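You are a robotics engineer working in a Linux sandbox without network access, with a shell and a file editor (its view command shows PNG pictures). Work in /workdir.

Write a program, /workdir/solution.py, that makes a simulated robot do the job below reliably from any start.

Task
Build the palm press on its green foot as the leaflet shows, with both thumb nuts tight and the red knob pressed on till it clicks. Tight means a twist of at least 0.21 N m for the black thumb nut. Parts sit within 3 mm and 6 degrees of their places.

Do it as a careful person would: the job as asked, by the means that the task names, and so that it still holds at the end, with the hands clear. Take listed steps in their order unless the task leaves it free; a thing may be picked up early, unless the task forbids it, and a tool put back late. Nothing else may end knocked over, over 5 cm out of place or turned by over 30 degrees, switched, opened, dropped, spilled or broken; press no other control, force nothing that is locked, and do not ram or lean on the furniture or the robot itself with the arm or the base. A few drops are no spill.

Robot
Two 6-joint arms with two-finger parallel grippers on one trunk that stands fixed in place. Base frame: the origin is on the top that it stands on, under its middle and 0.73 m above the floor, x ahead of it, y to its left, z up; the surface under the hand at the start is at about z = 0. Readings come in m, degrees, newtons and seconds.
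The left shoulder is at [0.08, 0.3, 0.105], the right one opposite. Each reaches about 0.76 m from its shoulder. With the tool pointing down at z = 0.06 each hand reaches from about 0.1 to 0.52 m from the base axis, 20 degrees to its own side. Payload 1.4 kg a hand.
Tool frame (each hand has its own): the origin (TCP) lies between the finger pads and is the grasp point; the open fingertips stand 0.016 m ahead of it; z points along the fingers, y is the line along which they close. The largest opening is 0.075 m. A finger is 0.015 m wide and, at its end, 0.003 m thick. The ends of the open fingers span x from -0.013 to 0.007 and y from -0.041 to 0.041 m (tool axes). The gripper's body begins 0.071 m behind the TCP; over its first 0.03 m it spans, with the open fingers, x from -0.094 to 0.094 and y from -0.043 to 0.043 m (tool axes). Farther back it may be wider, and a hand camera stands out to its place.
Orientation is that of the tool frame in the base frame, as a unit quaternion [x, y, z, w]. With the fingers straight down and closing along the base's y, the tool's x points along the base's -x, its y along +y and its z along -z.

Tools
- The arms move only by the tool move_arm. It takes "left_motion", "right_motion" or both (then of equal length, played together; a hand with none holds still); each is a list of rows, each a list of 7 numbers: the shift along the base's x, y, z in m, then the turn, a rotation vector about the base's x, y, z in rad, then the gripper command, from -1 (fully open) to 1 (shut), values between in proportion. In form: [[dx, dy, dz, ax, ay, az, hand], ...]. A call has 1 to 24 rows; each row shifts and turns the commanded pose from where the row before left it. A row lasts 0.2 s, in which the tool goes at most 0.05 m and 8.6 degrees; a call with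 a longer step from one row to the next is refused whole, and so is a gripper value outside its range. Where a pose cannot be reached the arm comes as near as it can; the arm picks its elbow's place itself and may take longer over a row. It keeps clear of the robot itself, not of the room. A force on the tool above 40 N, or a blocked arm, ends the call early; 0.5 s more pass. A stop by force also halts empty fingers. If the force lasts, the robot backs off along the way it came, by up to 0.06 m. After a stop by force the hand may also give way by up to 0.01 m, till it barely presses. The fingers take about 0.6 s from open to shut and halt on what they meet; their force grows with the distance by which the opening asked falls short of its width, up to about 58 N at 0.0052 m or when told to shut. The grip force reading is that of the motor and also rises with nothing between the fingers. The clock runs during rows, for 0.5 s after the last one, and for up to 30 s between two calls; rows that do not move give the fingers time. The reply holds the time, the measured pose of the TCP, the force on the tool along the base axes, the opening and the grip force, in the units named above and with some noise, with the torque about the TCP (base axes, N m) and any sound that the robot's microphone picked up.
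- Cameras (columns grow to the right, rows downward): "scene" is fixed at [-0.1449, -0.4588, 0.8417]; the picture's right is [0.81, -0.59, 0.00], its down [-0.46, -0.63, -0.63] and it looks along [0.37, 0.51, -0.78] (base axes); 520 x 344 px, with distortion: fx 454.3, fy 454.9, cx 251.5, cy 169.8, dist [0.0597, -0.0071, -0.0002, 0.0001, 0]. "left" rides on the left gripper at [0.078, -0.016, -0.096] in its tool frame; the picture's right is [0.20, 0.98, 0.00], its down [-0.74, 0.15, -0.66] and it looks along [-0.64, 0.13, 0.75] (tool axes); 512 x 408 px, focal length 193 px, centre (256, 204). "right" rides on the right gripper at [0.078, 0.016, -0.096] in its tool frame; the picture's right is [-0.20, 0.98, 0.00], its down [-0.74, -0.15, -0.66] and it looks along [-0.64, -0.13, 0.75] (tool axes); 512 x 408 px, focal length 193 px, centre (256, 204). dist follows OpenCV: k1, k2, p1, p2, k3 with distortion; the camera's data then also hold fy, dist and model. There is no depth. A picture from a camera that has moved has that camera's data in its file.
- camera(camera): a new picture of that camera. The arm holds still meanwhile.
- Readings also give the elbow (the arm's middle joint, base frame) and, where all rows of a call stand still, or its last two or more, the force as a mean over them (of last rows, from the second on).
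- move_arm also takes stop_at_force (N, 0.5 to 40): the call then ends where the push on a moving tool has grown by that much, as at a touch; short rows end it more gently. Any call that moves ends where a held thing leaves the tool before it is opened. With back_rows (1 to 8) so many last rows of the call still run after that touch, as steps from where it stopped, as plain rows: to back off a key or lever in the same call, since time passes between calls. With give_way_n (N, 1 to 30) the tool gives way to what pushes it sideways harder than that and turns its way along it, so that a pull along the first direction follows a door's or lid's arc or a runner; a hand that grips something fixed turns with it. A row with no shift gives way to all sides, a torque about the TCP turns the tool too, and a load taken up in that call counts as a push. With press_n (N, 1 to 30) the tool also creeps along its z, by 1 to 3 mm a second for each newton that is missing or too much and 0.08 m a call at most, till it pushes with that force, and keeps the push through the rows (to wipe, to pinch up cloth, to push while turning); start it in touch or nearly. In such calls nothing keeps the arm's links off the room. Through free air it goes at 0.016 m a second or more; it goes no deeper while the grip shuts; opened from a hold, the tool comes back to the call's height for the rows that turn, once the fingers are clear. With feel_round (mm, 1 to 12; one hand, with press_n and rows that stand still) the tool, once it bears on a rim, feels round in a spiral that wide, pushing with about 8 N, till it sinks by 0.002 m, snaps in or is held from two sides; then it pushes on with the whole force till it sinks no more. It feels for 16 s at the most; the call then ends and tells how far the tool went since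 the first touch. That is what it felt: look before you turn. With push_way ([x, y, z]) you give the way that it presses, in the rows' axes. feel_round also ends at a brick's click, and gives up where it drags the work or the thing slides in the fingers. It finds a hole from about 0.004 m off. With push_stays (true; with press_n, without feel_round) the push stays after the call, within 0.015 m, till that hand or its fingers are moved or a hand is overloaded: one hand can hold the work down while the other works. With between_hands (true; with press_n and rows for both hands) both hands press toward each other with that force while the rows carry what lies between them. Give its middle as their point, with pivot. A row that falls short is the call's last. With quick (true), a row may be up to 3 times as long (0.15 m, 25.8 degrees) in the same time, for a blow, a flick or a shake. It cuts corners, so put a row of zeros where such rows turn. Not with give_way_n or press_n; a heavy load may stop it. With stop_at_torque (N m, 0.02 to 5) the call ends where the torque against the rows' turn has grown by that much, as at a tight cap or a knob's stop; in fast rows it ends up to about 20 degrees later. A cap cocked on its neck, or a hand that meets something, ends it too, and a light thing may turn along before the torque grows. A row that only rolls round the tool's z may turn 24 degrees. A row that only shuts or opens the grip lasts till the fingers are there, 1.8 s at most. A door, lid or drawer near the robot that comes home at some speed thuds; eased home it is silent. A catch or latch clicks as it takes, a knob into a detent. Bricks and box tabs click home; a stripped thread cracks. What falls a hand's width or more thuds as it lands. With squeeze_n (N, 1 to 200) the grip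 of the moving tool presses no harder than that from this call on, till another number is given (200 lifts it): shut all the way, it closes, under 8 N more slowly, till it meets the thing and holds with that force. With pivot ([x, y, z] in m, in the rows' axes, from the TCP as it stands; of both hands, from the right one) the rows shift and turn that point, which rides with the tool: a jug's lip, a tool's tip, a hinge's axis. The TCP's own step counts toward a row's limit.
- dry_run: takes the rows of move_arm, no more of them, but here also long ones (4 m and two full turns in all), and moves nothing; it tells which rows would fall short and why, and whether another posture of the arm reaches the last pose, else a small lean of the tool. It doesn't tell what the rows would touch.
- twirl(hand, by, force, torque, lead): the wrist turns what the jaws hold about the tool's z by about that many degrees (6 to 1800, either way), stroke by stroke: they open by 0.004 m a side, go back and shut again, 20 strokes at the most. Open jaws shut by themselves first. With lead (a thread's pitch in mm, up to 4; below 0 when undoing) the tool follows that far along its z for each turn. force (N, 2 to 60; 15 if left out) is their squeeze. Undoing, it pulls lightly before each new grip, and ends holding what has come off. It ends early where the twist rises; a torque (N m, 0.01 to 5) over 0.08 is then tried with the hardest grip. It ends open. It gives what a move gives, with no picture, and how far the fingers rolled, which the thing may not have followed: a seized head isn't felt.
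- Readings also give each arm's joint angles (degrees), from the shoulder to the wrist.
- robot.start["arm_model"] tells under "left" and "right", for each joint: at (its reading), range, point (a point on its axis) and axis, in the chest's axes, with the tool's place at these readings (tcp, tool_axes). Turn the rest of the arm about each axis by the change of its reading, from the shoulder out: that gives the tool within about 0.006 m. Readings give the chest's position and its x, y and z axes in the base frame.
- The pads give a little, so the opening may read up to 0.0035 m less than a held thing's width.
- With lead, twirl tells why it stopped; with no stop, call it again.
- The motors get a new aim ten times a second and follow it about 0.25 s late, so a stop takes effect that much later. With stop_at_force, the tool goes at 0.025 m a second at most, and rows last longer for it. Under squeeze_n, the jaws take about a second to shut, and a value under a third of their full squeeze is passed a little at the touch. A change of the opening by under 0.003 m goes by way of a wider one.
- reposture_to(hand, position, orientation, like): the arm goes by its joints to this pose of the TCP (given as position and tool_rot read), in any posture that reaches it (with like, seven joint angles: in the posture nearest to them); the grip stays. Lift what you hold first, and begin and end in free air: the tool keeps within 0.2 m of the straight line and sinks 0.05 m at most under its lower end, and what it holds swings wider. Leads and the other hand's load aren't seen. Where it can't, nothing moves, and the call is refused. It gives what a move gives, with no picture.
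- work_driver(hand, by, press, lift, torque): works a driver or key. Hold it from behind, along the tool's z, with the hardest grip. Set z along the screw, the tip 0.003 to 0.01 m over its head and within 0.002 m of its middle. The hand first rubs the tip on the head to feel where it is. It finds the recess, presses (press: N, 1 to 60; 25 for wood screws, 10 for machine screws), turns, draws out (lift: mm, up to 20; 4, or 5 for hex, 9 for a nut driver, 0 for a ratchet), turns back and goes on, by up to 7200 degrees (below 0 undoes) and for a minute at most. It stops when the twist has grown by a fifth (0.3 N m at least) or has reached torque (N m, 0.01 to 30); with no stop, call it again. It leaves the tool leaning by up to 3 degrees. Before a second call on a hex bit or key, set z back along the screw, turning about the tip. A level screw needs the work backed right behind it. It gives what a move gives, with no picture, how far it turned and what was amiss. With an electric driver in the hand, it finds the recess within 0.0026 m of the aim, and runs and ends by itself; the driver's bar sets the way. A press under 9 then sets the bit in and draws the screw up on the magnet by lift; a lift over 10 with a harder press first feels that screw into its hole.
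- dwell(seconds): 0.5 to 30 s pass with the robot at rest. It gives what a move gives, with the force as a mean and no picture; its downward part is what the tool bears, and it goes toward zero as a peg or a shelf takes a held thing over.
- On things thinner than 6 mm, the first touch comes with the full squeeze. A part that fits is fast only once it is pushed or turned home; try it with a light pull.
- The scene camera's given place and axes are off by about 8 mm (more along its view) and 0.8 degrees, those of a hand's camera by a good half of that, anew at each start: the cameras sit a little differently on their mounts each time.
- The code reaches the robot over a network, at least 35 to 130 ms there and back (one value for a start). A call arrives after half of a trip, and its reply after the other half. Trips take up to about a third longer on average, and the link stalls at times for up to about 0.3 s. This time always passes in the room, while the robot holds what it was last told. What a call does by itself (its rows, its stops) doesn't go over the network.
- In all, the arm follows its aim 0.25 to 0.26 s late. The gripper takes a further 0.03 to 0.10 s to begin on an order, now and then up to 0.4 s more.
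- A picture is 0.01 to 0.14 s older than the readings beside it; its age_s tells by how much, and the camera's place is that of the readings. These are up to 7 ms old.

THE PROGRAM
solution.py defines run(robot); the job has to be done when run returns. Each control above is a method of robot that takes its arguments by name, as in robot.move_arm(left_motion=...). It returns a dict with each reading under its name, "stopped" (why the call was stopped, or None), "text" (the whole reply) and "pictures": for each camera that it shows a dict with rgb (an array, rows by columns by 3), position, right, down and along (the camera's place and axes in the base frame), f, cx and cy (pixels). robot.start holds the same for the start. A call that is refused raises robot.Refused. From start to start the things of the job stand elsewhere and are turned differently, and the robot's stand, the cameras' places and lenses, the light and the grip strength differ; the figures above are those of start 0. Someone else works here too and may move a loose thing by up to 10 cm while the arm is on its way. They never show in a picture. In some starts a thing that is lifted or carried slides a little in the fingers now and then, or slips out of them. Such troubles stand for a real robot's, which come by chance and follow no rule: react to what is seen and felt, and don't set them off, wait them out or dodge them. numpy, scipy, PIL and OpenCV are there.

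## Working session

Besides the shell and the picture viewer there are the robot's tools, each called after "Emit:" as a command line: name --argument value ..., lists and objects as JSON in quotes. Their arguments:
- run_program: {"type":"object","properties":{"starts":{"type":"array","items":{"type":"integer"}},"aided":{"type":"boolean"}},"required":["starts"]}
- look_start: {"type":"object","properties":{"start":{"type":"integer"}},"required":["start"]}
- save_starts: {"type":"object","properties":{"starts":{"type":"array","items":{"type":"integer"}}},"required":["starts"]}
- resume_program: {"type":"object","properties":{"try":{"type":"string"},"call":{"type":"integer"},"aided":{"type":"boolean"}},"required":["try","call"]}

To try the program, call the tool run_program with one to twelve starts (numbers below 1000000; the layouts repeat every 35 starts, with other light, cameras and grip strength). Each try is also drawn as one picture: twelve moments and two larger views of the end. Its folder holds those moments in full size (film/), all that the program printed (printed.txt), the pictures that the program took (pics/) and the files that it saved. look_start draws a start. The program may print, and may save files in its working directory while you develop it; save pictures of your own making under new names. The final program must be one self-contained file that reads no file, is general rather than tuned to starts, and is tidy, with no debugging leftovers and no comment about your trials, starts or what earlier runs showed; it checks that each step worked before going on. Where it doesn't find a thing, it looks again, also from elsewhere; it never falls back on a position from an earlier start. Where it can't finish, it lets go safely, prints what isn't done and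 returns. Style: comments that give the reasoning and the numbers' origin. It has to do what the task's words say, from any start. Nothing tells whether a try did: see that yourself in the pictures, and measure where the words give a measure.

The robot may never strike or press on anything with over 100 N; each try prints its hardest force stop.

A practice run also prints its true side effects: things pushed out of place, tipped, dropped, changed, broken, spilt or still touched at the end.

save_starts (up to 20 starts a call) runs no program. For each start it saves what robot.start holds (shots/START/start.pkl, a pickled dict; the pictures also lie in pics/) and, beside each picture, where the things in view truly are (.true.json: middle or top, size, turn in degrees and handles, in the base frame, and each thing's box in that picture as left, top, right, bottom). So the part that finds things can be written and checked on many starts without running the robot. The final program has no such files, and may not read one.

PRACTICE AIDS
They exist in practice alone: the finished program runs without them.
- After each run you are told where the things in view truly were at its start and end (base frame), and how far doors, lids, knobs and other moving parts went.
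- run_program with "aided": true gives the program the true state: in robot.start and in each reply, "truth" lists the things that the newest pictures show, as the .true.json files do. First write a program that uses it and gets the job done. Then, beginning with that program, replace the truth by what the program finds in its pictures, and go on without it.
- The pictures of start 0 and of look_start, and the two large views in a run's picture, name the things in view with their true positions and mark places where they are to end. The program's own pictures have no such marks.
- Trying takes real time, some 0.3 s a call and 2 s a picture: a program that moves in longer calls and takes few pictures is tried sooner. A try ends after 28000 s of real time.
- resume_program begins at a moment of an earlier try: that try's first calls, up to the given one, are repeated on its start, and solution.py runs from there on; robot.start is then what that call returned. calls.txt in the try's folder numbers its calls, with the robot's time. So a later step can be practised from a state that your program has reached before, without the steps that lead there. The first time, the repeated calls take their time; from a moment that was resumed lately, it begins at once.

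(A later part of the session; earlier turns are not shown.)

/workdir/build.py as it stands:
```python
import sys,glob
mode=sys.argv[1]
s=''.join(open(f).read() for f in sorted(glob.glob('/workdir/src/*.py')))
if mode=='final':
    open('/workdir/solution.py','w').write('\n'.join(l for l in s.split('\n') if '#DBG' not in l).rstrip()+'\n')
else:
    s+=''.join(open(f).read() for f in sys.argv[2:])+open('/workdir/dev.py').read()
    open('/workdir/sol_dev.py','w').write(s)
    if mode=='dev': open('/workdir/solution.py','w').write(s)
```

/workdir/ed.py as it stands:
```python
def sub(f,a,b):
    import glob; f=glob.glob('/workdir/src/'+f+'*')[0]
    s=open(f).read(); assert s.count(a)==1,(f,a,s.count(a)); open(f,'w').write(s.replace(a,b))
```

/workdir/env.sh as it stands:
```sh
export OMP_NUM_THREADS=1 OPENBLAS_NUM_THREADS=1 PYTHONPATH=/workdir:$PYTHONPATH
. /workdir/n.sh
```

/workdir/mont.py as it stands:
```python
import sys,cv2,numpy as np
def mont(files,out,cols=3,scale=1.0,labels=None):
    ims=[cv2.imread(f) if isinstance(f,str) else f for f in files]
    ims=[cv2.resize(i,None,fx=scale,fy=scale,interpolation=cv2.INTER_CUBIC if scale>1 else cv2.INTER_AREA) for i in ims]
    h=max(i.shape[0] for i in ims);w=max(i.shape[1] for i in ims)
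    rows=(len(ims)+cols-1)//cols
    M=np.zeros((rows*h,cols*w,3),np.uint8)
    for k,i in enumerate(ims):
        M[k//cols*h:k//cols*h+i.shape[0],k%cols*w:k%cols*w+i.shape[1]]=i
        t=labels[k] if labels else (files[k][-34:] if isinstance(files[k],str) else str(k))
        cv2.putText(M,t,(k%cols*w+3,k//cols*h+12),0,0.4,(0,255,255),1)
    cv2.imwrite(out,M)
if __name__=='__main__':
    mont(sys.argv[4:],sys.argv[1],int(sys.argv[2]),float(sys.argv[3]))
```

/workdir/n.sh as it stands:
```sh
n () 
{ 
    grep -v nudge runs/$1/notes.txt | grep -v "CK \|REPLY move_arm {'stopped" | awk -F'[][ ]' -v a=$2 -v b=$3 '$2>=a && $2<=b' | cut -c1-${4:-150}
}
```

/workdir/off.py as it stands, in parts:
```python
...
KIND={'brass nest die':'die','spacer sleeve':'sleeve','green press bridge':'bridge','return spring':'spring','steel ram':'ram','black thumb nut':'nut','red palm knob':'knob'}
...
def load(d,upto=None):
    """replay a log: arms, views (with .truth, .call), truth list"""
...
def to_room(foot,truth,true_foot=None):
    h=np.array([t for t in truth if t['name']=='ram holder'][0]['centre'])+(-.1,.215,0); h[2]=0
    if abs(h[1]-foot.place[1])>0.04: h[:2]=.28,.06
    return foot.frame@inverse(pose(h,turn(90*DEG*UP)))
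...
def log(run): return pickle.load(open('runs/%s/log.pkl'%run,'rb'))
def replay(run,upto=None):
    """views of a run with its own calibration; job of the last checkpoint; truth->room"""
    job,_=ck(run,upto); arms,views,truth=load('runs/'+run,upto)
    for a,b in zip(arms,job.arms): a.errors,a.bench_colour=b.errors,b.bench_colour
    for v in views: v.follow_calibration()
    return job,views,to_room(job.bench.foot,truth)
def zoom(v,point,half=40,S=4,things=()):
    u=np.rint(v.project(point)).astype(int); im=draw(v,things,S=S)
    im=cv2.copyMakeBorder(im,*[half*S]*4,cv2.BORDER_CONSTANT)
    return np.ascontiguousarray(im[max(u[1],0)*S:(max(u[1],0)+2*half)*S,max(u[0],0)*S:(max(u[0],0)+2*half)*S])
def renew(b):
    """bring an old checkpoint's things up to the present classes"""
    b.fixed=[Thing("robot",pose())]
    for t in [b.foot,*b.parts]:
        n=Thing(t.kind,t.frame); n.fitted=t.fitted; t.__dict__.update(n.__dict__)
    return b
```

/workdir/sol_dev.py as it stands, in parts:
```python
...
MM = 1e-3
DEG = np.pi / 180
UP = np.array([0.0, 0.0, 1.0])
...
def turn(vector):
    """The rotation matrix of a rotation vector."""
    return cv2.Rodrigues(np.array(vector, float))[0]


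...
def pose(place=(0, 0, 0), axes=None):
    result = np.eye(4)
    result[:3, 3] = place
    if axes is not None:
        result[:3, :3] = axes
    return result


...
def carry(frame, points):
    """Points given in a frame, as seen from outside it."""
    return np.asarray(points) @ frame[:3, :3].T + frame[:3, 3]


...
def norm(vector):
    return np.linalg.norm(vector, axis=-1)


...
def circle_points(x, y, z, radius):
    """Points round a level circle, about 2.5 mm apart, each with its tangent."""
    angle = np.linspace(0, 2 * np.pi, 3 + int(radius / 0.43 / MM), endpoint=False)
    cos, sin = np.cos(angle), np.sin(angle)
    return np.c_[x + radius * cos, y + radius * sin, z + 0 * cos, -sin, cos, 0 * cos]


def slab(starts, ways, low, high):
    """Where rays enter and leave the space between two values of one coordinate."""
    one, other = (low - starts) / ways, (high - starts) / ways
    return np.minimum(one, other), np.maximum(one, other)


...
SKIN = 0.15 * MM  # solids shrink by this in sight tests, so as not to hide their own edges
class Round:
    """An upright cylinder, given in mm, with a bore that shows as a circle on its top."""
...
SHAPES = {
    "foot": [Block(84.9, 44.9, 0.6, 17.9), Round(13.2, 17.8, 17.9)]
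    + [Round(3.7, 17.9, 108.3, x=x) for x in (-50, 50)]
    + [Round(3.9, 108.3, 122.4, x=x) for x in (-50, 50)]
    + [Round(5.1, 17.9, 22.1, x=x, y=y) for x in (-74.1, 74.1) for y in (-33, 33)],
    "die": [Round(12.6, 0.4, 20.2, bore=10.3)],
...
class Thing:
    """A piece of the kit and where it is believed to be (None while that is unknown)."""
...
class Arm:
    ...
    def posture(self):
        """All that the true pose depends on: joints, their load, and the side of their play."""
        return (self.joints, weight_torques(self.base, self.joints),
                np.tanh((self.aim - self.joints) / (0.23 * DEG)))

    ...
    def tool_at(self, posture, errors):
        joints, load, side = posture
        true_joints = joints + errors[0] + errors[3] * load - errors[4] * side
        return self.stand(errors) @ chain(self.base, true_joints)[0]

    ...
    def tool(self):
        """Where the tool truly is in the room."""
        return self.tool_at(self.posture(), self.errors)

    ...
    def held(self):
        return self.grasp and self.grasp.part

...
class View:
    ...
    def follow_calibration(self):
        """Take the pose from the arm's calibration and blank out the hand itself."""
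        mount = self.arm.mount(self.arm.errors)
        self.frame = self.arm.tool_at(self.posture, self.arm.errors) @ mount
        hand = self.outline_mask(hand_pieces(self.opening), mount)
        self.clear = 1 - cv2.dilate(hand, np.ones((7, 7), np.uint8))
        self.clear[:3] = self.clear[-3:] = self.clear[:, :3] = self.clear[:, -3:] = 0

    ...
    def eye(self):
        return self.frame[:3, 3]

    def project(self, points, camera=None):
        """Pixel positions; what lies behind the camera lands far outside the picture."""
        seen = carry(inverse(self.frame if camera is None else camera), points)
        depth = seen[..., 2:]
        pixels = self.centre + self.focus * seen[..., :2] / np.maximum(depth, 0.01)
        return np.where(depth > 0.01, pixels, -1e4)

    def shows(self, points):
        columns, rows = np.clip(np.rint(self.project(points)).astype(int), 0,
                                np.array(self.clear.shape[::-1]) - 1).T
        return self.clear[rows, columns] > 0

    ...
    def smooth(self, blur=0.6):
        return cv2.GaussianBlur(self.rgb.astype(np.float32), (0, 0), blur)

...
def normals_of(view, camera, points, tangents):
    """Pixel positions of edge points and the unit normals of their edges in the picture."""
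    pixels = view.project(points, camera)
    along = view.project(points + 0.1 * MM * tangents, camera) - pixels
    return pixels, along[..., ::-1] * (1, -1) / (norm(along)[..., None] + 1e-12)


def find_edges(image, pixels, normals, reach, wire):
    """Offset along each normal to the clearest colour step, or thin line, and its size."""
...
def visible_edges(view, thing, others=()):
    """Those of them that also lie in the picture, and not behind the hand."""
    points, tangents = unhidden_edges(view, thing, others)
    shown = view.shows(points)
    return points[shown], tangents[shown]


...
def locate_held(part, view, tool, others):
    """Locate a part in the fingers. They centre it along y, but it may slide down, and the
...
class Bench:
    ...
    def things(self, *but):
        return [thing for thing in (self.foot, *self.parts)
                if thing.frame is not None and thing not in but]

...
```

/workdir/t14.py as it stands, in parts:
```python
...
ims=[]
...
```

View /workdir/tmp/m.png

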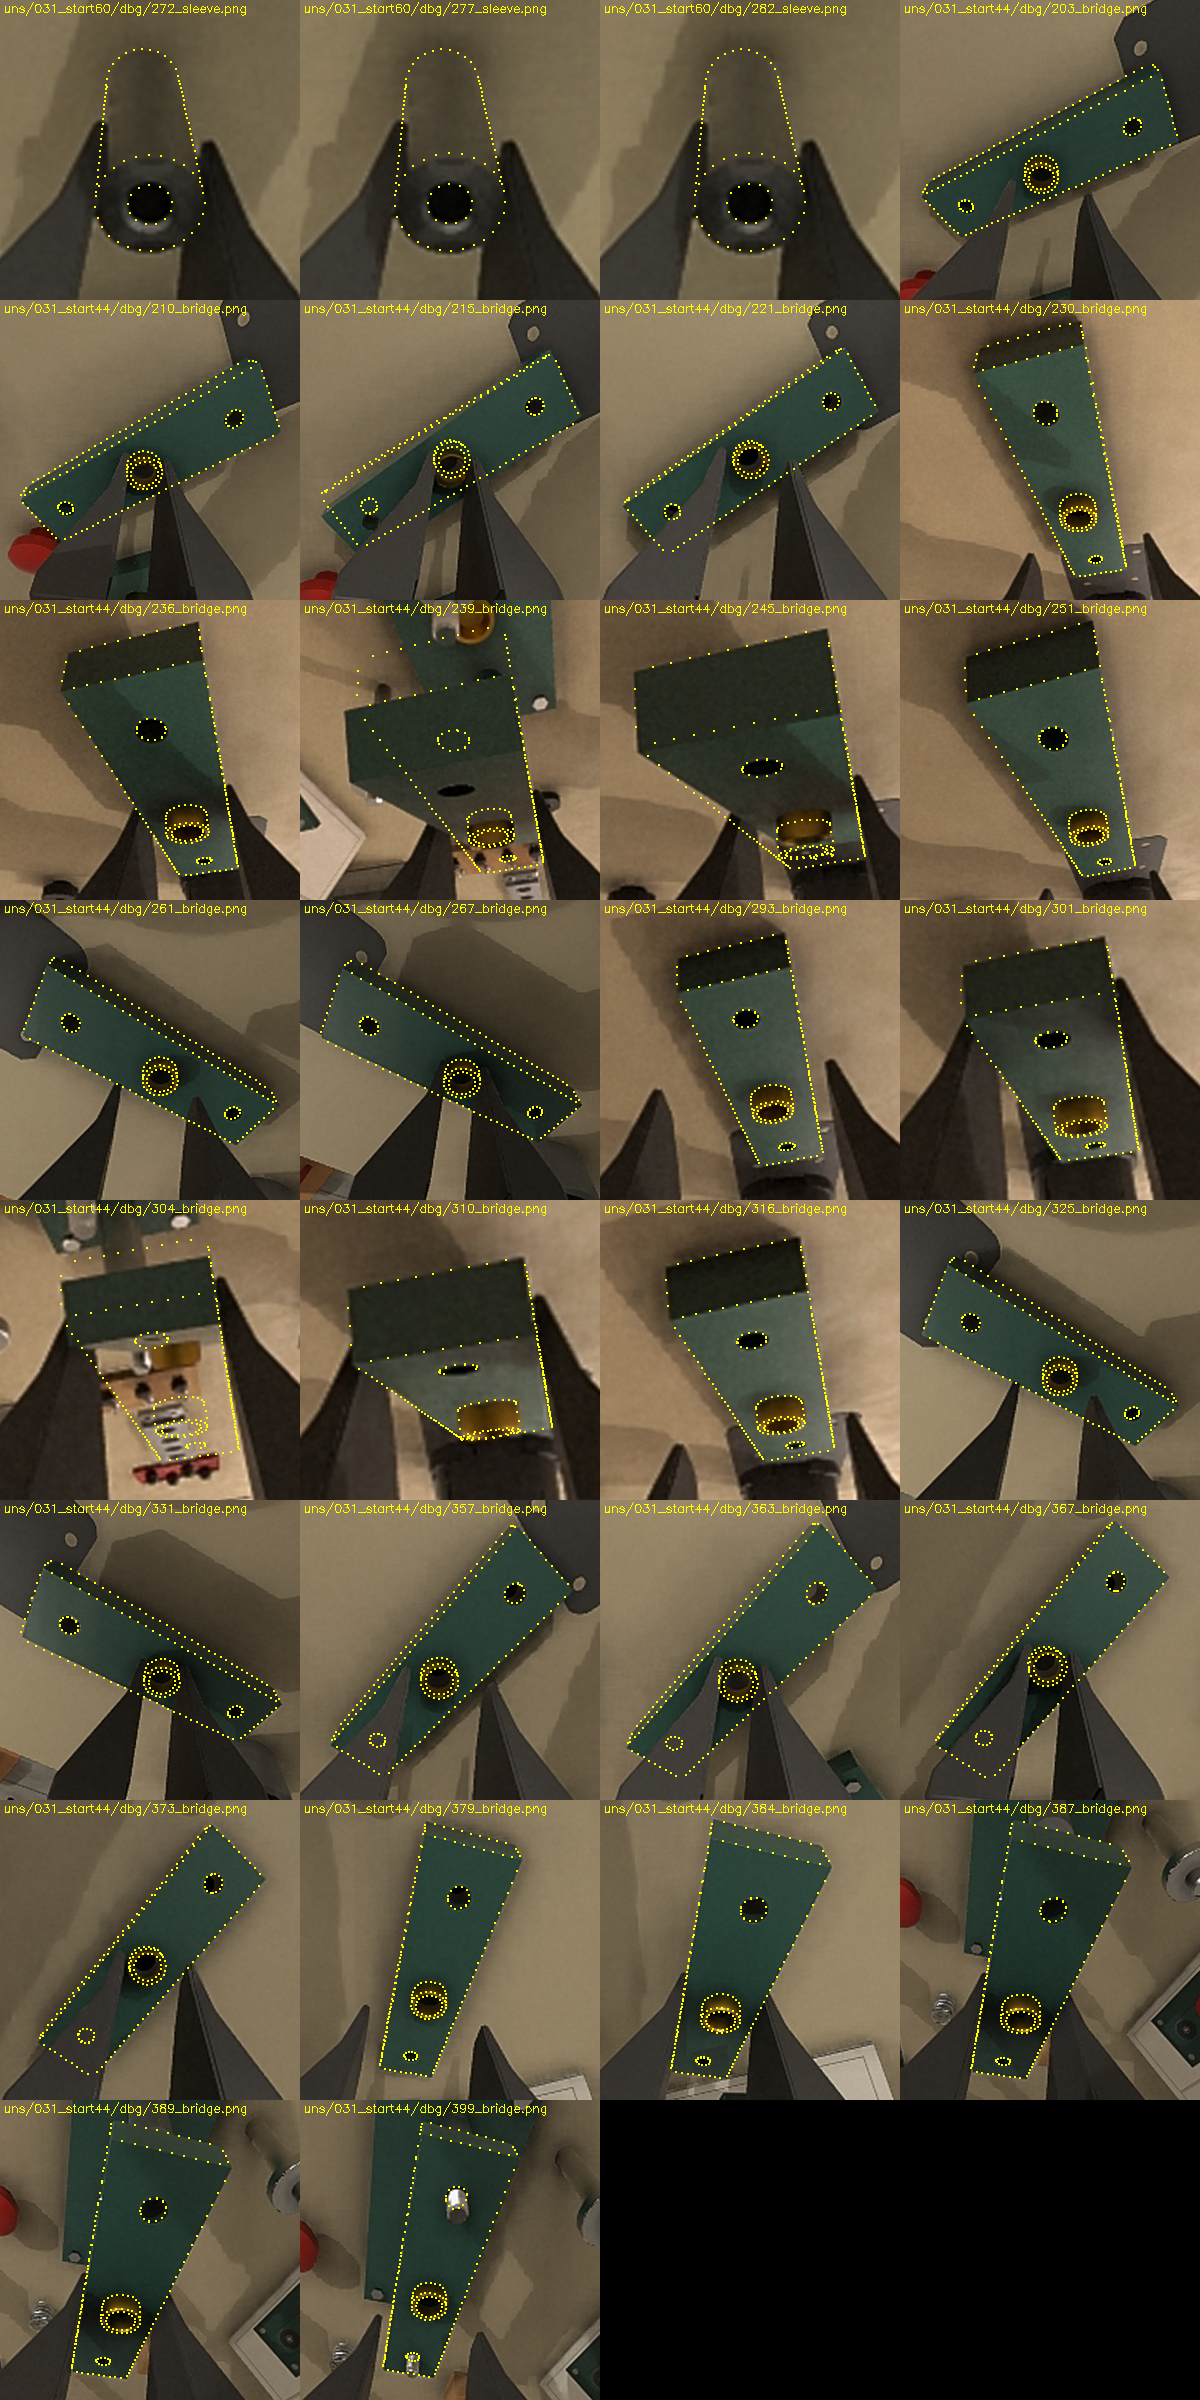

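```bash
cd /workdir && . ./env.sh && for r in 36 66; do grep "knob\|receiver\|hover" runs/031_start$r/notes.txt | grep -v "CK\|sighted" | awk '/grasp knob/{f=1} f' | cut -c1-110 | sed 's/\[[0-9]* [0-9]*s\]//' | awk '/hover/{sub(/\] \[.*/,"]");h=$0;next} /tap/{print h,$4;next} {print}' | head -48; echo; done; for r in runs/031_*; do echo -n "$r "; grep "tap " $r/notes.txt | awk '{printf "%s:%.1f ", substr($4,1,2), $6}'; echo; done | cut -c1-330
```

```text
 grasp knob 0.890 right [ 0.  0. 21.] -40.000 True
 measure knob [-0.  -1.5  0.4] 0.468 [([0.208, -0.005, 0.016], 0)]
 gripped knob 40.500 58.800
 held knob [-2.   0.1 -0.   0.1  0.9 -0. ] 0.357 [([0.208, -0.005, 0.045], 0)]
 held knob [ 1.6  0.2 -0.3  0.1 -0.1 -0. ] 0.365 [([0.233, 0.109, 0.195], 1)]
 held knob [-0.4  0.   0.3  0.1 -0.5  0. ] 0.350 [([0.232, 0.109, 0.179], 1)]
 receiver [-0.49   0.079 -0.134]
 hover [-0.041 -1.113 15.155] 3.742
 hover [-0.51  -0.667 14.497] 3.169
 hover [ 0.368  0.489 14.898] 1.911
 held knob [-0.3 -0.   0.1  0.   0.   0. ] 0.324 [([0.23, 0.112, 0.179], 0)]
 receiver [ 0.275 -0.537 -0.317]
 hover [-0.089 -1.142 14.704] 2.728
 hover [-1.235 -0.954 15.377] 1.896
 hover [ 0.602 -0.201 15.744] 2.669
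 held knob [-0.1  0.1  0.3  0.  -0.6  0. ] 0.350 [([0.231, 0.111, 0.18], 1)]
 receiver [-0.522 -0.17  -0.277]
 hover [-0.296 -1.843 16.494] -0.234
 hover [-1.025  0.808 16.528] 0.222
 hover [ 1.587 -0.515 15.081] 1.334
 TROUBLE the knob does not go in
 held knob [-0.2 -0.1 -0.1 -0.1  0.2  0. ] 0.381 [([0.206, -0.008, 0.027], 1)]
 measure knob [0.4 2.4 0.4] 0.470 [([0.21, -0.003, 0.016], 0)]
 grasp knob 0.870 right [ 0.  0. 21.] -40.000 True
 measure knob [ 0.8 -0.   0.4] 0.468 [([0.21, -0.003, 0.016], 0)]
 gripped knob 40.500 58.800
 held knob [-1.9  0.1 -0.1  0.   0.4 -0. ] 0.340 [([0.21, -0.003, 0.046], 0)]
 held knob [ 1.5  0.1 -0.3  0.1 -0.2 -0. ] 0.364 [([0.231, 0.112, 0.194], 1)]
 held knob [-0.3  0.   0.1  0.  -0.2  0. ] 0.348 [([0.231, 0.111, 0.18], 0)]
 receiver [-0.049 -0.205 -0.249]
 hover [-0.113 -0.25  14.034] 3.144
 hover [-0.344 -1.166 15.868] 3.260
 hover [ 0.595 -0.003 14.824] 2.964
 held knob [ 0.   0.  -0.1  0.   0.1 -0. ] 0.340 [([0.231, 0.111, 0.18], 0)]
 receiver [ 0.182 -0.341 -0.249]
 hover [ 0.501 -1.069 14.081] 3.586
 hover [-0.652 -0.045 14.609] 3.314
 hover [ 0.46  -0.019 15.329] 3.706
 held knob [ 0.2 -0.  -0.1  0.   0.1 -0. ] 0.363 [([0.231, 0.11, 0.182], 0)]
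 receiver [ 0.182 -0.087 -0.488]
 hover [-0.296 -1.488 13.797] 3.047
 hover [-0.487  0.746 16.069] 2.069
 hover [ 1.42  -0.668 14.503] 2.388
 TROUBLE the knob does not go in
 held knob [-0.3 -0.1  0.1  0.  -0.1  0. ] 0.355 [([0.208, -0.006, 0.027], 1)]
 measure knob [0.5 1.9 0.4] 0.463 [([0.211, -0.001, 0.016], 0)]
 grasp knob 0.847 right [ 0.  0. 21.] -40.000 True
 measure knob [ 0.7 -0.5  0.4] 0.464 [([0.211, -0.001, 0.016], 0)]

 grasp knob 0.977 left [-0.  0. 21.] -20.000 True
 measure knob [1.3 0.3 0.2] 0.516 [([0.195, -0.132, 0.016], 0)]
 gripped knob 40.700 59.400
 held knob [-3.5 -0.1  2.3 -0.   0.1  0. ] 0.383 [([0.196, -0.133, 0.047], 0)]
 held knob [-0.6 -0.1  0.5 -0.   0.1  0. ] 0.369 [([0.281, 0.159, 0.19], 0)]
 held knob [-0.5 -0.2  0.4 -0.1 -0.   0. ] 0.340 [([0.283, 0.158, 0.177], 0)]
 receiver [-0.46  -0.549 -0.198]
 hover [-1.22   0.695 15.786] 1.023
 hover [-1.282 -0.034 15.557] 1.342
 hover [-0.637  1.414 13.663] 2.789
 held knob [-0.3 -0.1  0.2 -0.1  0.1  0. ] 0.338 [([0.282, 0.158, 0.179], 1)]
 receiver [-0.02  -0.331 -0.224]
 hover [-0.218 -0.116 14.725] 1.888
 hover [-1.763  0.508 15.491] 1.177
 hover [ 0.359  1.01  15.665] 1.181
 held knob [-0.3 -0.1  0.2 -0.1  0.1  0. ] 0.335 [([0.283, 0.158, 0.179], 0)]
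 receiver [-0.313 -0.053 -0.134]
 hover [-1.326 -0.982 15.848] 1.475
 hover [-1.598  2.018 14.694] 4.990
 hover [ 0.993  0.17  14.353] 1.313
 TROUBLE the knob does not go in
 held knob [-0.  -0.1  0.  -0.1  0.2  0. ] 0.385 [([0.194, -0.135, 0.022], 1)]
 measure knob [ 2.5 -3.5  0.2] 0.518 [([0.198, -0.136, 0.016], 0)]
 grasp knob 0.955 left [-0.  0. 21.] -20.000 True
 measure knob [-0.9  0.   0.1] 0.510 [([0.198, -0.136, 0.016], 0)]
 gripped knob 40.700 60.000
 held knob [-3.  -0.1  2.7  0.   0.1  0. ] 0.390 [([0.198, -0.134, 0.046], 0)]
 held knob [-0.9 -0.1  0.7  0.  -0.2  0. ] 0.366 [([0.281, 0.159, 0.188], 0)]
 held knob [-0.4 -0.1  0.3 -0.   0.   0. ] 0.347 [([0.283, 0.158, 0.177], 1)]
 receiver [-0.081 -0.274 -0.316]
 hover [-0.769  0.158 14.635] 1.991
 hover [-1.059 -0.187 14.541] 2.406
 hover [-0.415  1.526 14.694] 2.516
 held knob [-0.1 -0.1  0.  -0.   0.1  0. ] 0.354 [([0.283, 0.16, 0.178], 0)]
 receiver [-0.212 -0.32  -0.152]
 hover [-0.079 -0.597 14.77 ] 2.127
 hover [-1.598  0.918 15.778] 4.294
 hover [ 0.57   1.214 14.633] 2.602
 held knob [-0.2 -0.1  0.1 -0.1  0.1  0. ] 0.360 [([0.282, 0.159, 0.179], 1)]
 receiver [-0.255 -0.104 -0.046]
 hover [-1.243 -0.406 15.488] 2.027
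 hover [-0.956  1.769 15.313] 2.105
 hover [ 0.848  0.181 15.836] 1.880
 TROUBLE the knob does not go in
 held knob [-0.1 -0.2  0.  -0.1  0.3  0. ] 0.387 [([0.197, -0.136, 0.022], 1)]
 measure knob [ 0.1 -2.2  0.2] 0.514 [([0.198, -0.137, 0.016], 0)]
 grasp knob 0.954 left [-0.  0. 21.] -20.000 True
 measure knob [0.1 0.  0.1] 0.509 [([0.198, -0.137, 0.016], 0)]

runs/031_start36 di:-1.9 di:-1.8 di:5.6 sl:9.0 sl:5.2 br:6.7 nu:6.3 nu:6.0 sp:1.4 sp:5.7 ra:8.5 kn:3.7 kn:3.2 kn:1.9 kn:2.7 kn:1.9 kn:2.7 kn:-0.2 kn:0.2 kn:1.3 kn:3.1 kn:3.3 kn:3.0 kn:3.6 kn:3.3 kn:3.7 kn:3.0 kn:2.1 kn:2.4 kn:3.9 kn:9.1 
runs/031_start37 di:-1.8 di:-1.6 di:-1.6 di:-2.0 di:5.7 sl:6.9 sl:6.1 br:10.2 nu:6.9 nu:5.0 sp:5.9 ra:9.5 kn:3.0 kn:2.1 kn:4.4 kn:1.7 kn:6.8 
runs/031_start38 di:5.3 sl:6.2 sl:5.9 br:10.5 nu:4.3 nu:1.0 nu:0.8 nu:-0.5 nu:1.8 nu:-0.7 nu:5.4 sp:3.2 ra:7.4 ra:9.2 
runs/031_start40 di:5.9 sl:5.0 sl:6.3 br:14.6 nu:4.9 nu:4.2 sp:5.0 ra:7.5 ra:7.8 kn:2.7 kn:2.1 kn:3.0 kn:2.5 kn:1.4 kn:3.2 kn:1.9 kn:2.6 kn:3.2 kn:0.9 kn:0.7 kn:1.0 kn:0.5 kn:1.0 kn:0.5 kn:0.5 kn:1.8 kn:0.5 kn:2.8 kn:3.5 kn:1.9 kn:1.8 kn:2.9 kn:2.0 kn:2.0 kn:1.9 kn:3.3 kn:2.3 kn:1.3 kn:0.8 kn:0.8 kn:2.4 kn:1.1 kn:0.4 kn:0.1 kn:0
runs/031_start43 di:-2.1 di:-2.1 di:-1.8 di:-2.2 di:5.5 sl:7.6 sl:7.4 br:8.1 nu:0.4 nu:0.1 nu:4.6 nu:5.8 sp:0.9 sp:0.7 sp:1.8 sp:2.5 sp:3.6 ra:-0.7 ra:-0.6 ra:-0.6 ra:-0.6 ra:-0.6 ra:-0.6 ra:-0.3 ra:-0.7 ra:-0.5 ra:8.2 kn:4.1 kn:9.6 
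runs/031_start44 di:-2.5 di:-2.5 di:5.4 sl:6.7 sl:8.3 br:7.4 nu:6.9 nu:5.5 sp:6.2 ra:-0.1 ra:0.2 ra:0.4 ra:8.2 kn:4.6 kn:3.0 kn:3.6 kn:2.5 kn:2.2 kn:3.0 kn:2.9 kn:6.5 
runs/031_start55 di:5.5 sl:8.2 sl:5.4 br:7.0 nu:4.5 nu:5.7 sp:4.3 ra:7.9 kn:0.6 kn:1.6 kn:1.2 kn:1.9 kn:0.3 kn:1.6 kn:6.0 
runs/031_start56 di:-2.4 di:-2.1 di:4.1 sl:6.0 sl:6.6 br:6.4 nu:4.9 nu:4.2 sp:3.1 ra:9.3 kn:3.0 kn:3.3 kn:0.7 kn:2.1 kn:1.2 kn:3.0 kn:2.6 kn:2.2 kn:2.5 kn:2.7 kn:4.4 kn:8.1 
runs/031_start57 di:5.3 sl:8.1 sl:5.1 br:8.0 nu:7.1 nu:5.6 sp:4.2 ra:8.8 kn:1.6 kn:2.5 kn:6.2 
runs/031_start58 di:-1.9 di:4.7 sl:7.3 sl:7.9 br:7.8 nu:6.4 nu:6.6 sp:6.9 ra:8.2 kn:5.8 
runs/031_start60 di:6.1 sl:9.8 
runs/031_start66 di:3.0 di:4.0 sl:6.5 sl:6.6 br:7.6 nu:0.7 nu:5.8 nu:4.4 sp:2.2 sp:3.1 ra:4.6 kn:1.0 kn:1.3 kn:2.8 kn:1.9 kn:1.2 kn:1.2 kn:1.5 kn:5.0 kn:1.3 kn:2.0 kn:2.4 kn:2.5 kn:2.1 kn:4.3 kn:2.6 kn:2.0 kn:2.1 kn:1.9 kn:1.9 kn:2.0 kn:6.7 
```

```bash
cd /workdir && . ./env.sh && cat dev.py | head -70 && cat > t34.py <<'E'
# error of the held part's estimate at each hover, in the hand's level frame (x = toward the camera side, y, z up)
from off import *
np.set_printoptions(precision=1,suppress=True,linewidth=200)
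out=[]
for d in sys.argv[1:]:
    run=d.split('/')[-1]; L=log(run); _,views,truth=load(d)
    for f in sorted(glob.glob(d+'/ck*.pkl')):
        job,what=pickle.load(open(f,'rb')); call=int(f.split('ck')[-1][:-4])
        if what[0]!='hover': continue
        arm=job.arm; part=arm.held; M=to_room(job.bench.foot,truth)
        v=[v for v in views if v.call>call][0]; v.arm=arm; v.posture=arm.posture(); v.follow_calibration()
        ts=[t for t in v.truth or [] if KIND.get(t['name'])==part.kind]
        if not ts: continue
        part.frame=arm.tool@arm.in_hand
        true=min((carry(M,t['centre']) for t in ts),key=lambda p:norm(p-part.middle))
        out.append((run,call,job,v,true,what[2],M))
pickle.dump(out,open('tmp/H.pkl','wb'))
print(len(out))
E
python3 t34.py runs/031_start* && cat > t35.py <<'E'
from off import *
np.set_printoptions(precision=1,suppress=True,linewidth=200)
H=pickle.load(open('tmp/H.pkl','rb')); E=collections.defaultdict(list)
MID={'die':10,'sleeve':37.5,'bridge':12,'nut':7.5,'spring':7.5,'ram':50.5,'knob':16}
for run,call,job,v,true,seat,M in H:
    arm=job.arm; part=arm.held; renew(job.bench)
    if len(sys.argv)>1 and part.kind not in sys.argv[1:]: continue
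    fr,met=locate_held(part,v,arm.tool,job.bench.things(part))
    y=arm.tool[:3,1]*(1,1,0); y/=norm(y); A=np.array([np.cross(UP,y),y,UP])
    e=A@(carry(fr,MID[part.kind]*MM*UP)-true)/MM; tilt=np.arctan2(arm.in_hand[0,2],-arm.in_hand[2,2])/DEG
    E[part.kind].append(e)
    if len(sys.argv)>1: print(run,call,arm.name,round(tilt),e,round(met,2),A@fr[:3,2]/DEG)
for k,e in E.items(): e=np.array(e); print(k,len(e),np.median(e,0),1.48*np.median(abs(e-np.median(e,0)),0))
E
python3 t35.py; python3 t35.py knob
```

```text
# ======== development wrapper
import pickle as _pk, time as _time, os as _os, traceback as _tb
np.set_printoptions(precision=3, suppress=True, linewidth=200)
_LOG = []; _T0 = _time.time(); _NOTES = [None]; _TRUTH = {}; _CLOCK = [0]
def note(*a):
    s = '[%d %.0fs] ' % (_call(), _CLOCK[0]) + ' '.join('%.3f' % x if isinstance(x, (float, np.floating)) else str(x).replace('\n', '') for x in a)
    if _NOTES[0]: _NOTES[0].write(s + '\n'); _NOTES[0].flush()
    else: print(s)
_KIND = {'brass nest die':'die','spacer sleeve':'sleeve','green press bridge':'bridge','return spring':'spring','steel ram':'ram','black thumb nut':'nut','red palm knob':'knob'}
_BASE = [0]
def _call(): return _BASE[0] + len(_LOG) - 1
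def _named():
    import sys, types
    if 'sol_dev' not in sys.modules:
        m = sys.modules['sol_dev'] = types.ModuleType('sol_dev')
        for k, v in list(globals().items()):
            if isinstance(v, type) and v.__module__ == Job.__module__ or k in ('Handling', 'Grasp'): setattr(m, k, v)
        for v in list(vars(m).values()):
            if isinstance(v, type): v.__module__ = 'sol_dev'
def checkpoint(job, *what):
    if _NOTES[0]:
        _named(); _pk.dump((job, what), open('ck%03d.pkl' % _call(), 'wb')); note('CK', *what[:2])
def restore(robot, path):
    _named(); job, what = _pk.load(open('/workdir/' + path, 'rb')); _BASE[0] = int(path[-7:-4])
    for arm in job.arms: arm.robot = robot
    return job, what
def debug_view(view, thing):
    """save a zoomed overlay; return the truth of that kind"""
    if not _NOTES[0]: return ''
    p = unhidden_edges(view, thing)[0]
    if len(p):
        u = view.project(p); c = (u.min(0) + u.max(0)) / 2; S = 300 / (np.ptp(u, axis=0).max() + 30)
        im = cv2.warpAffine(view.rgb[..., ::-1], np.array([[S, 0, 150 - S * c[0]], [0, S, 150 - S * c[1]]]), (300, 300), flags=cv2.INTER_CUBIC)
        for x, y in np.rint((u - c) * S + 150).astype(int): im[y - 1:y + 1, x - 1:x + 1] = (0, 255, 255)
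        _os.makedirs('dbg', exist_ok=True); cv2.imwrite('dbg/%03d_%s.png' % (_call(), thing.kind), im)
    return [(t['centre'], t.get('tilt')) for t in _LOG[-1][2].get('truth') or [] if _KIND.get(t['name']) == thing.kind and norm(t['centre'][:2] - thing.place[:2]) < 0.04]
class _Rec:
    def __init__(s, r): s._r = r; s.start = r.start; s.Refused = r.Refused; _LOG.append(('start', {}, r.start)); s.truth = r.start.get('truth')
    def __reduce__(s): return (str, ('robot',))
    def __getattr__(s, n):
        def f(**k):
            try: r = getattr(s._r, n)(**k)
            except s.Refused as e:
                _LOG.append((n, k, str(e))); note('REFUSED', n, e); raise
            _LOG.append((n, k, r)); _CLOCK[0] = r.get('clock', _CLOCK[0]); s.truth = r.get('truth')
            extra = {a: b for a, b in r.items() if b and not a.startswith(('left', 'right', 'chest')) and a not in ('text', 'clock', 'pictures', 'truth', 'taken') and not a.startswith(('stopped in', 'stops so', 'dry'))}
            if extra: note('REPLY', n, extra)
            return r
        return f
_run = run
def run(robot):
    _NOTES[0] = open('notes.txt', 'w')
    try: _run(_Rec(robot))
    except BaseException:
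        note(_tb.format_exc().replace('\n', ' | ')); print(_tb.format_exc()[-500:])
    finally:
        note('END real', _time.time() - _T0, 'cpu', _time.process_time()); _pk.dump(_LOG, open('log.pkl', 'wb'))
119
die 12 [ 1.7 -0.1  2.5] [0.5 0.3 0.4]
sleeve 22 [0.1 0.1 0.2] [0.4 0.6 0.6]
bridge 10 [ 0.2 -0.   0.1] [0.8 0.6 0.5]
nut 21 [ 0.2 -0.3  0.3] [0.3 0.6 0.5]
spring 10 [ 0.6 -0.5  0.5] [1.  0.3 1.2]
ram 26 [-0.2 -0.1  0.7] [1.1 0.5 0.4]
knob 18 [ 2.8 -0.3  2. ] [0.6 0.7 0.9]
031_start36 559 right -41 [1.5 0.8 0. ] 0.35 [ 0.3 -0.1 57.3]
031_start36 651 right -40 [ 2.6 -0.2  0.3] 0.35 [-0.2  0.  57.3]
031_start36 730 right -40 [2.3 0.6 0.9] 0.35 [-0.2 -0.  57.3]
031_start37 594 left -20 [3.3 0.5 3. ] 0.34 [-0.4 -0.  57.3]
031_start40 1139 right -20 [ 2.6 -0.8  1.7] 0.34 [-0.3  0.1 57.3]
031_start40 1231 left -29 [ 5.2 -1.2  3.4] 0.42 [-0.2 -0.1 57.3]
031_start40 1311 right -20 [3.1 0.1 2. ] 0.36 [-0.3 -0.1 57.3]
031_start40 1410 left -30 [4.3 0.1 3.2] 0.39 [-0.1 -0.2 57.3]
031_start40 1494 right -20 [ 2.7 -0.9  2.7] 0.42 [-0.5  0.1 57.3]
031_start40 1595 left -30 [ 4.6 -0.3  2.3] 0.4 [-0.7  0.2 57.3]
031_start43 691 right -20 [2.4 0.2 2. ] 0.35 [-0.2  0.3 57.3]
031_start44 730 left -21 [ 1.1 -0.8  1.6] 0.36 [ 0.1  0.2 57.3]
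031_start55 558 right -21 [ 2.7 -0.5  1.5] 0.38 [ 0.1  0.1 57.3]
031_start57 701 left -20 [ 2.8 -0.7  1.7] 0.35 [-0.1  0.2 57.3]
031_start58 570 right -21 [3.2 0.3 2.1] 0.36 [ 0.2  0.1 57.3]
031_start66 579 left -20 [ 3.8 -0.5  2.9] 0.34 [ 0.  -0.  57.3]
031_start66 657 left -20 [ 3.2 -0.5  2.9] 0.35 [-0.4  0.2 57.3]
031_start66 730 left -21 [2.8 0.4 2.1] 0.37 [ 0.2 -0.1 57.3]
knob 18 [ 2.8 -0.3  2. ] [0.6 0.7 0.9]
```

```bash
cd /workdir && . ./env.sh; python3 - <<'E'
from off import *
H=pickle.load(open('tmp/H.pkl','rb')); ims=[]
MID={'die':10,'knob':16}
for kind in ('knob','die'):
  for run,call,job,v,true,seat,M in [h for h in H if h[2].arm.held.kind==kind][::4][:3]:
    t=Thing(kind,pose(true-MID[kind]*MM*UP)); ims.append(zoom(v,true,42 if kind=='knob' else 28,4 if kind=='knob' else 6,[t]))
job,views,M=replay('031_start58')
knob=None; cand=[]
for v in views:
    for t in v.truth or []:
        if KIND.get(t['name'])=='knob':
            p=carry(M,t['centre']); d=v.eye-p
            if v.shows(p[None])[0] and norm(d)<.25: cand.append((d[2]/norm(d),v,p))
for r in ('031_start55','031_start57','031_start44'):
  job,views,M=replay(r)
  for v in views:
    for t in v.truth or []:
        if KIND.get(t['name'])=='knob':
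            p=carry(M,t['centre']); d=v.eye-p
            if v.shows(p[None])[0] and norm(d)<.2: cand.append((d[2]/norm(d),v,p))
cand.sort(key=lambda c:c[0])
for s,v,p in cand[:3]: ims.append(zoom(v,p,42,4)); print(s)
cv2.imwrite('tmp/m.png',np.vstack([np.hstack(ims[i:i+3]) for i in (0,3,6)]))
E
```

```text
0.5337582693657703
0.535161585835337
0.5475843209736905
```

View /workdir/tmp/m.png

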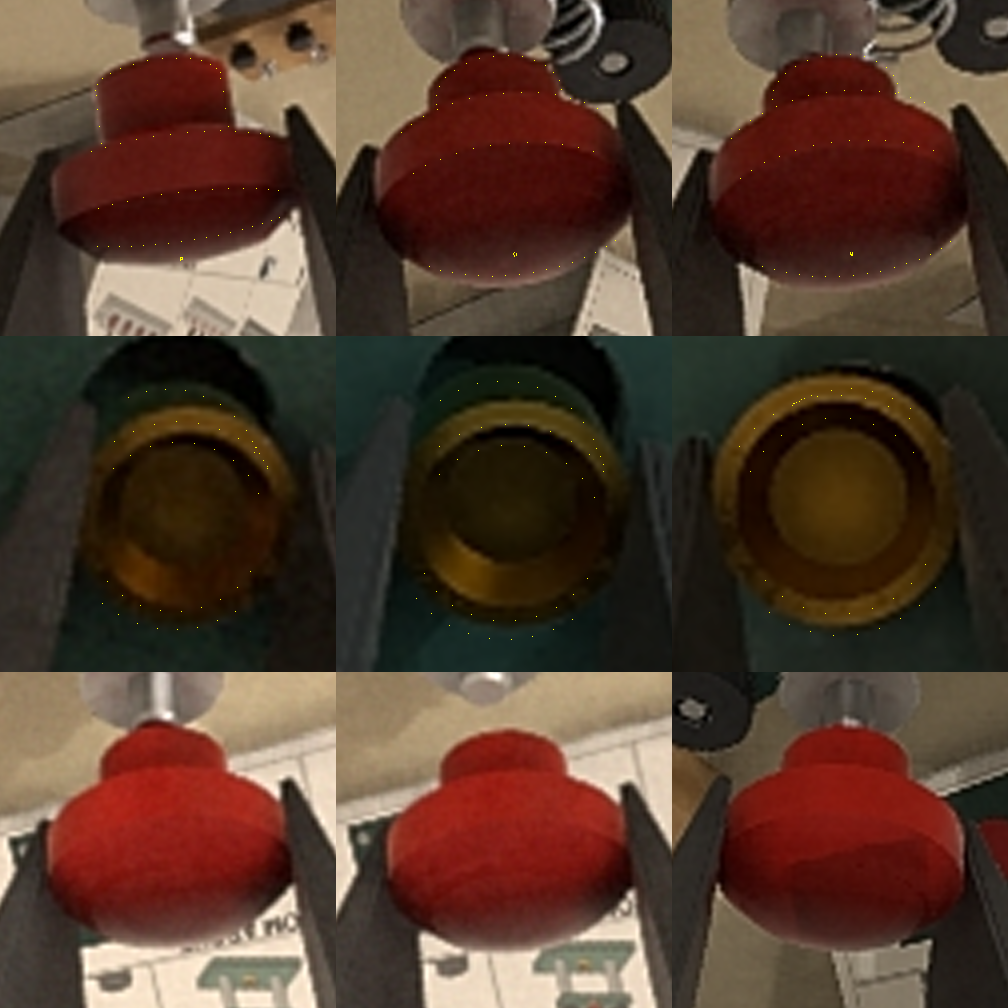

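```bash
cd /workdir && . ./env.sh && python3 - <<'E'
from ed import sub
sub('b_', '''    def hides(self, points, eye):
        ways = eye - points + 1e-12
        enter, leave = slab(points[:, 2], ways[:, 2], self.low + SKIN, self.high - SKIN)
        off, ways = points[:, :2] - (self.x, self.y), ways[:, :2]
        a, b = (ways * ways).sum(1), (off * ways).sum(1)
        c = (off * off).sum(1) - (self.radius - SKIN) ** 2
        root = np.sqrt(np.maximum(b * b - a * c, 0))
        enter, leave = np.maximum(enter, (-b - root) / a), np.minimum(leave, (root - b) / a)
        return np.minimum(leave, 1) > np.maximum(enter, 0)

    def beside(self, x, y):
        return [np.hypot(x - self.x, y - self.y) - self.radius]
''', '''    def span(self, points, ways):
        return ball(points[:, :2] - (self.x, self.y), ways[:, :2], self.radius - SKIN)

    def hides(self, points, eye):
        ways = eye - points + 1e-12
        enters, leaves = zip(slab(points[:, 2], ways[:, 2], self.low + SKIN, self.high - SKIN),
                             self.span(points, ways))
        return np.minimum(np.minimum(*leaves), 1) > np.maximum(np.maximum(*enters), 0)

    def beside(self, x, y):
        return [np.hypot(x - self.x, y - self.y) - self.radius]


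class Dome(Round):
    """The cap of a ball, given by its base's radius and its two heights."""

    def __init__(self, *sizes):
        super().__init__(*sizes)
        rise = self.high - self.low
        self.curve = (self.radius ** 2 + rise ** 2) / (2 * rise)
        self.centre = (self.high - self.curve) * UP

    def edges(self, eye):
        far = norm(eye - self.centre)
        axes = np.linalg.svd([eye - self.centre])[2][::-1]  # its last row lies along the sight
        rim = circle_points(0, 0, 0, self.curve * np.sqrt(max(1 - (self.curve / far) ** 2, 0)))
        rim = np.c_[rim[:, :3] @ axes + self.centre + (eye - self.centre) * (self.curve / far) ** 2,
                    rim[:, 3:] @ axes]
        return np.vstack([rim[rim[:, 2] > self.low], [0, 0, self.high, 1, 0, 0]])

    def span(self, points, ways):
        return ball(points - self.centre, ways, self.curve - SKIN)
''')
sub('b_', '''def outside_distance(''', '''def ball(starts, ways, radius):
    """Where rays enter and leave a ball, or a disc, round the origin."""
    a, b = (ways * ways).sum(1), (starts * ways).sum(1)
    root = np.sqrt(np.maximum(b * b - a * ((starts * starts).sum(1) - radius ** 2), 0))
    return (-b - root) / a, (root - b) / a


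def outside_distance(''')
sub('b_', '''Round(20.8, 16.3, 25.2), Round(0.2, 31.6, 32)],  # and its crown''', '''Round(20.8, 16.3, 25.2), Dome(20.8, 25.2, 32)],''')
E
python3 build.py x && cat > t36.py <<'E'
# samples (view, kind, true base pose, held?) near the foot, for shape fits
from off import *
MID={'die':10,'sleeve':37.5,'bridge':12,'nut':7.5,'spring':7.5,'ram':50.5,'knob':16}
out=[]
for d in sys.argv[1:]:
    run=d.split('/')[-1]; job,views,M=replay(run); notes=open(d+'/notes.txt').read().split('\n')
    for v in views:
        l=[l.split() for l in notes if l.startswith('[%d '%v.call) and l.split()[2] in ('held','measure')]
        if not l: continue
        kind=l[0][3]; tool=v.arm.tool_at(v.posture,v.arm.errors)
        ts=[t for t in v.truth or [] if KIND.get(t['name'])==kind and t['tilt']<=1]
        if not ts: continue
        t=min(ts,key=lambda t:norm(carry(M,t['centre'])-tool[:3,3])); p=carry(M,t['centre'])
        if norm((p-job.bench.foot.place)[:2])<0.07 and norm(p-tool[:3,3])<.1:
            out.append((run,v,kind,pose(p-MID[kind]*MM*UP,M[:3,:3]@turn(t['yaw']*DEG*UP)),l[0][2]=='held',tool))
pickle.dump(out,open('tmp/SH.pkl','wb')); print(collections.Counter((o[2],o[4]) for o in out))
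E
python3 t36.py runs/031_start* runs/030_start*
```

```text
Counter({('knob', True): 55, ('nut', True): 44, ('sleeve', True): 43, ('die', True): 40, ('nut', False): 25, ('sleeve', False): 22, ('spring', True): 19, ('bridge', True): 16, ('ram', True): 14, ('spring', False): 12, ('die', False): 11, ('bridge', False): 9, ('ram', False): 9, ('knob', False): 8})
```

```bash
cd /workdir && . ./env.sh && python3 - <<'E'
from ed import sub
sub('b_', '''        return np.vstack([rim[rim[:, 2] > self.low], [0, 0, self.high, 1, 0, 0]])''',
'''        return np.vstack([rim[rim[:, 2] > self.low], [0, 0, self.high, 1, 0, 0],
                          circle_points(0, 0, self.low, self.radius)[::7]])''')
E
python3 build.py x && cat > t37.py <<'E'
# joint Gauss-Newton fit of shape parameters, poses held to truth by 0.5 mm
from off import *
np.set_printoptions(precision=2,suppress=True,linewidth=200)
S=pickle.load(open('tmp/SH.pkl','rb'))
MAKE={'knob':(lambda p:[Round(p[0],p[1],p[2]),Round(p[3],p[2],p[4]),Dome(p[3],p[4],p[5])],[11.2,.4,16.3,20.8,25.2,32]),
 'die':(lambda p:[Round(p[0],p[1],p[2],bore=p[3])],[12.8,.4,20.2,10.3]),
 'nut':(lambda p:[Round(p[0],p[1],p[2],bore=p[3]),Round(p[4],p[5],p[1])],[14.7,5.3,14.8,3.9,8,.4]),
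 'sleeve':(lambda p:[Round(p[0],p[1],p[2],bore=p[3])],[11,.4,75,4.5]),
 'ram':(lambda p:[Round(p[0],p[1],p[2]),Round(p[3],p[2],p[4]),Round(p[5],p[4],p[6])],[5.8,.4,82.2,14,89.6,4.9,100.4])}
for kind in sys.argv[1:]:
    make,p=MAKE[kind]; p=np.array(p,float); p0=p.copy(); ss=[s for s in S if s[2]==kind]; shifts=np.zeros((len(ss),3)); ims=[s[1].smooth() for s in ss]
    for it,reach in enumerate((3,3,2,2,2,2)):
        n=len(p); N=n+3*len(ss); A=np.zeros((N,N)); b=np.zeros(N); sup=[]
        for i,(run,v,_,fr,held,tool) in enumerate(ss):
            def pts(p,sh):
                SHAPES[kind]=make(p); return visible_edges(v,Thing(kind,pose(sh*MM)@fr))
            P,T=pts(p,shifts[i]); u,nr=normals_of(v,v.frame,P,T); off,size=find_edges(ims[i],u,nr,reach,False)
            w=size**2/(size**2+36)/(1+(off/(.3*reach))**2)**2; sup.append(w.mean()); w=w/(.3*reach)**2
            J=np.zeros((len(P),N))
            for k in range(n):
                SHAPES[kind]=make(p+.02*np.eye(n)[k]); Q,TQ=Thing(kind,pose(shifts[i]*MM)@fr).edges(v.eye)
                j=norm(P[:,None]-Q).argmin(1); d=Q[j]-P; d-=T*(d*T).sum(1)[:,None]
                J[:,k]=np.clip(((v.project(P+d)-u)*nr).sum(1)/.02,-4,4)
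            for k in range(3): J[:,n+3*i+k]=((v.project(P+.1*MM*np.eye(3)[k])-u)*nr).sum(1)/.1
            A+=J.T@(J*w[:,None]); b+=J.T@(w*off)
        h=np.r_[np.ones(n)/1,np.ones(3*len(ss))/.5**2]; x=np.r_[p-p0,shifts.ravel()]
        d=np.linalg.solve(A+np.diag(h),b-h*x); p+=d[:n]; shifts+=d[n:].reshape(-1,3)
    print(kind,p,'support',np.mean(sup).round(3),'shift rms',shifts.std(0),shifts.mean(0))
    for name,q in (('old',p0),('new',p)):
        SHAPES[kind]=make(q); E=[]
        for run,v,_,fr,held,tool in ss:
            if not held: continue
            t=Thing(kind,fr)
            for _ in range(2): t.frame,met=locate_held(t,v,tool,[])
            y=tool[:3,1]*(1,1,0); y/=norm(y); B=np.array([np.cross(UP,y),y,UP]); E.append(np.r_[B@(t.frame-fr)[:3,3]/MM,met])
        E=np.array(E); print('  ',name,np.median(E,0),E.std(0))
E
python3 t37.py knob die nut sleeve ram
```

```text
knob [11.75  0.14 16.14 20.91 25.21 32.17] support 0.581 shift rms [0.44 0.38 0.42] [ 0.02 -0.1  -0.  ]
   old [ 2.38 -0.18  1.22  0.43] [0.92 0.42 0.89 0.04]
   new [ 0.1  -0.16  0.26  0.43] [0.8  0.47 0.75 0.04]
die [13.15  0.3  18.97 10.48] support 0.524 shift rms [0.58 0.51 0.16] [-0.12 -0.04 -0.01]
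   old [1.4  0.02 1.5  0.45] [0.83 0.4  0.92 0.03]
   new [0.84 0.17 0.39 0.45] [0.88 0.5  0.9  0.04]
nut [14.72  5.35 15.01  4.14  7.79  0.44] support 0.596 shift rms [0.32 0.38 0.24] [ 0.05 -0.01  0.  ]
   old [ 0.45 -0.08  0.69  0.42] [1.16 0.36 1.19 0.05]
   new [ 0.01 -0.08  0.12  0.43] [1.15 0.37 1.14 0.05]
sleeve [10.96 -0.18 75.08  5.48] support 0.673 shift rms [0.48 0.55 0.38] [ 0.08 -0.05 -0.  ]
   old [ 0.44 -0.1   0.32  0.43] [0.9  0.59 0.78 0.05]
   new [ 0.06 -0.14  0.19  0.45] [0.44 0.65 0.58 0.04]
ram [  5.84   0.86  82.43  13.96  90.03   4.73 100.55] support 0.468 shift rms [0.4  0.35 0.37] [ 0.14 -0.28  0.01]
   old [ 0.73 -0.42  1.37  0.39] [1.93 0.38 0.59 0.04]
   new [ 0.85 -0.25  0.84  0.39] [1.67 0.44 0.76 0.05]
```

```bash
cd /workdir && . ./env.sh && sed -i "s/^ 'die':.*/ 'die':(lambda p:[Round(p[0],p[1],p[2]),Round(p[3],p[4]-.1,p[4])],[13.1,.4,19,10.4,20]),/" t37.py && python3 t37.py die; sed -i "s/^ 'die':.*/ 'die':(lambda p:[Round(p[0],p[1],p[2],bore=p[3])],[13.25,.3,19,10.55]),/" t37.py && python3 t37.py die; python3 - <<'E'
from off import *
S=pickle.load(open('tmp/SH.pkl','rb')); ims=[]
SHAPES['die']=[Round(13.2,.3,19,bore=10.5)]
for s in [s for s in S if s[2]=='die'][::6][:8]:
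    t=Thing('die',s[3]); 
    if s[4]: t.frame,_=locate_held(t,s[1],s[5],[])
    im=zoom(s[1],t.middle,26,5,[t]); ims.append(np.clip(im*(200/np.percentile(im,98)),0,255).astype(np.uint8))
cv2.imwrite('tmp/m.png',np.vstack([np.hstack(ims[i:i+4]) for i in (0,4)]))
E
```

```text
die [13.25 -0.04 18.16 10.53 18.88] support 0.66 shift rms [0.59 0.69 0.19] [-0.33  0.03 -0.01]
   old [0.94 0.04 0.65 0.49] [0.88 0.49 0.71 0.04]
   new [0.73 0.23 0.39 0.48] [0.81 0.58 0.86 0.04]
die [13.27 -0.46 18.11 10.54] support 0.631 shift rms [0.57 0.68 0.19] [-0.34  0.02 -0.01]
   old [ 0.68  0.27 -0.45  0.45] [0.82 0.53 1.06 0.03]
   new [0.7  0.25 0.38 0.45] [0.83 0.53 1.06 0.03]
```

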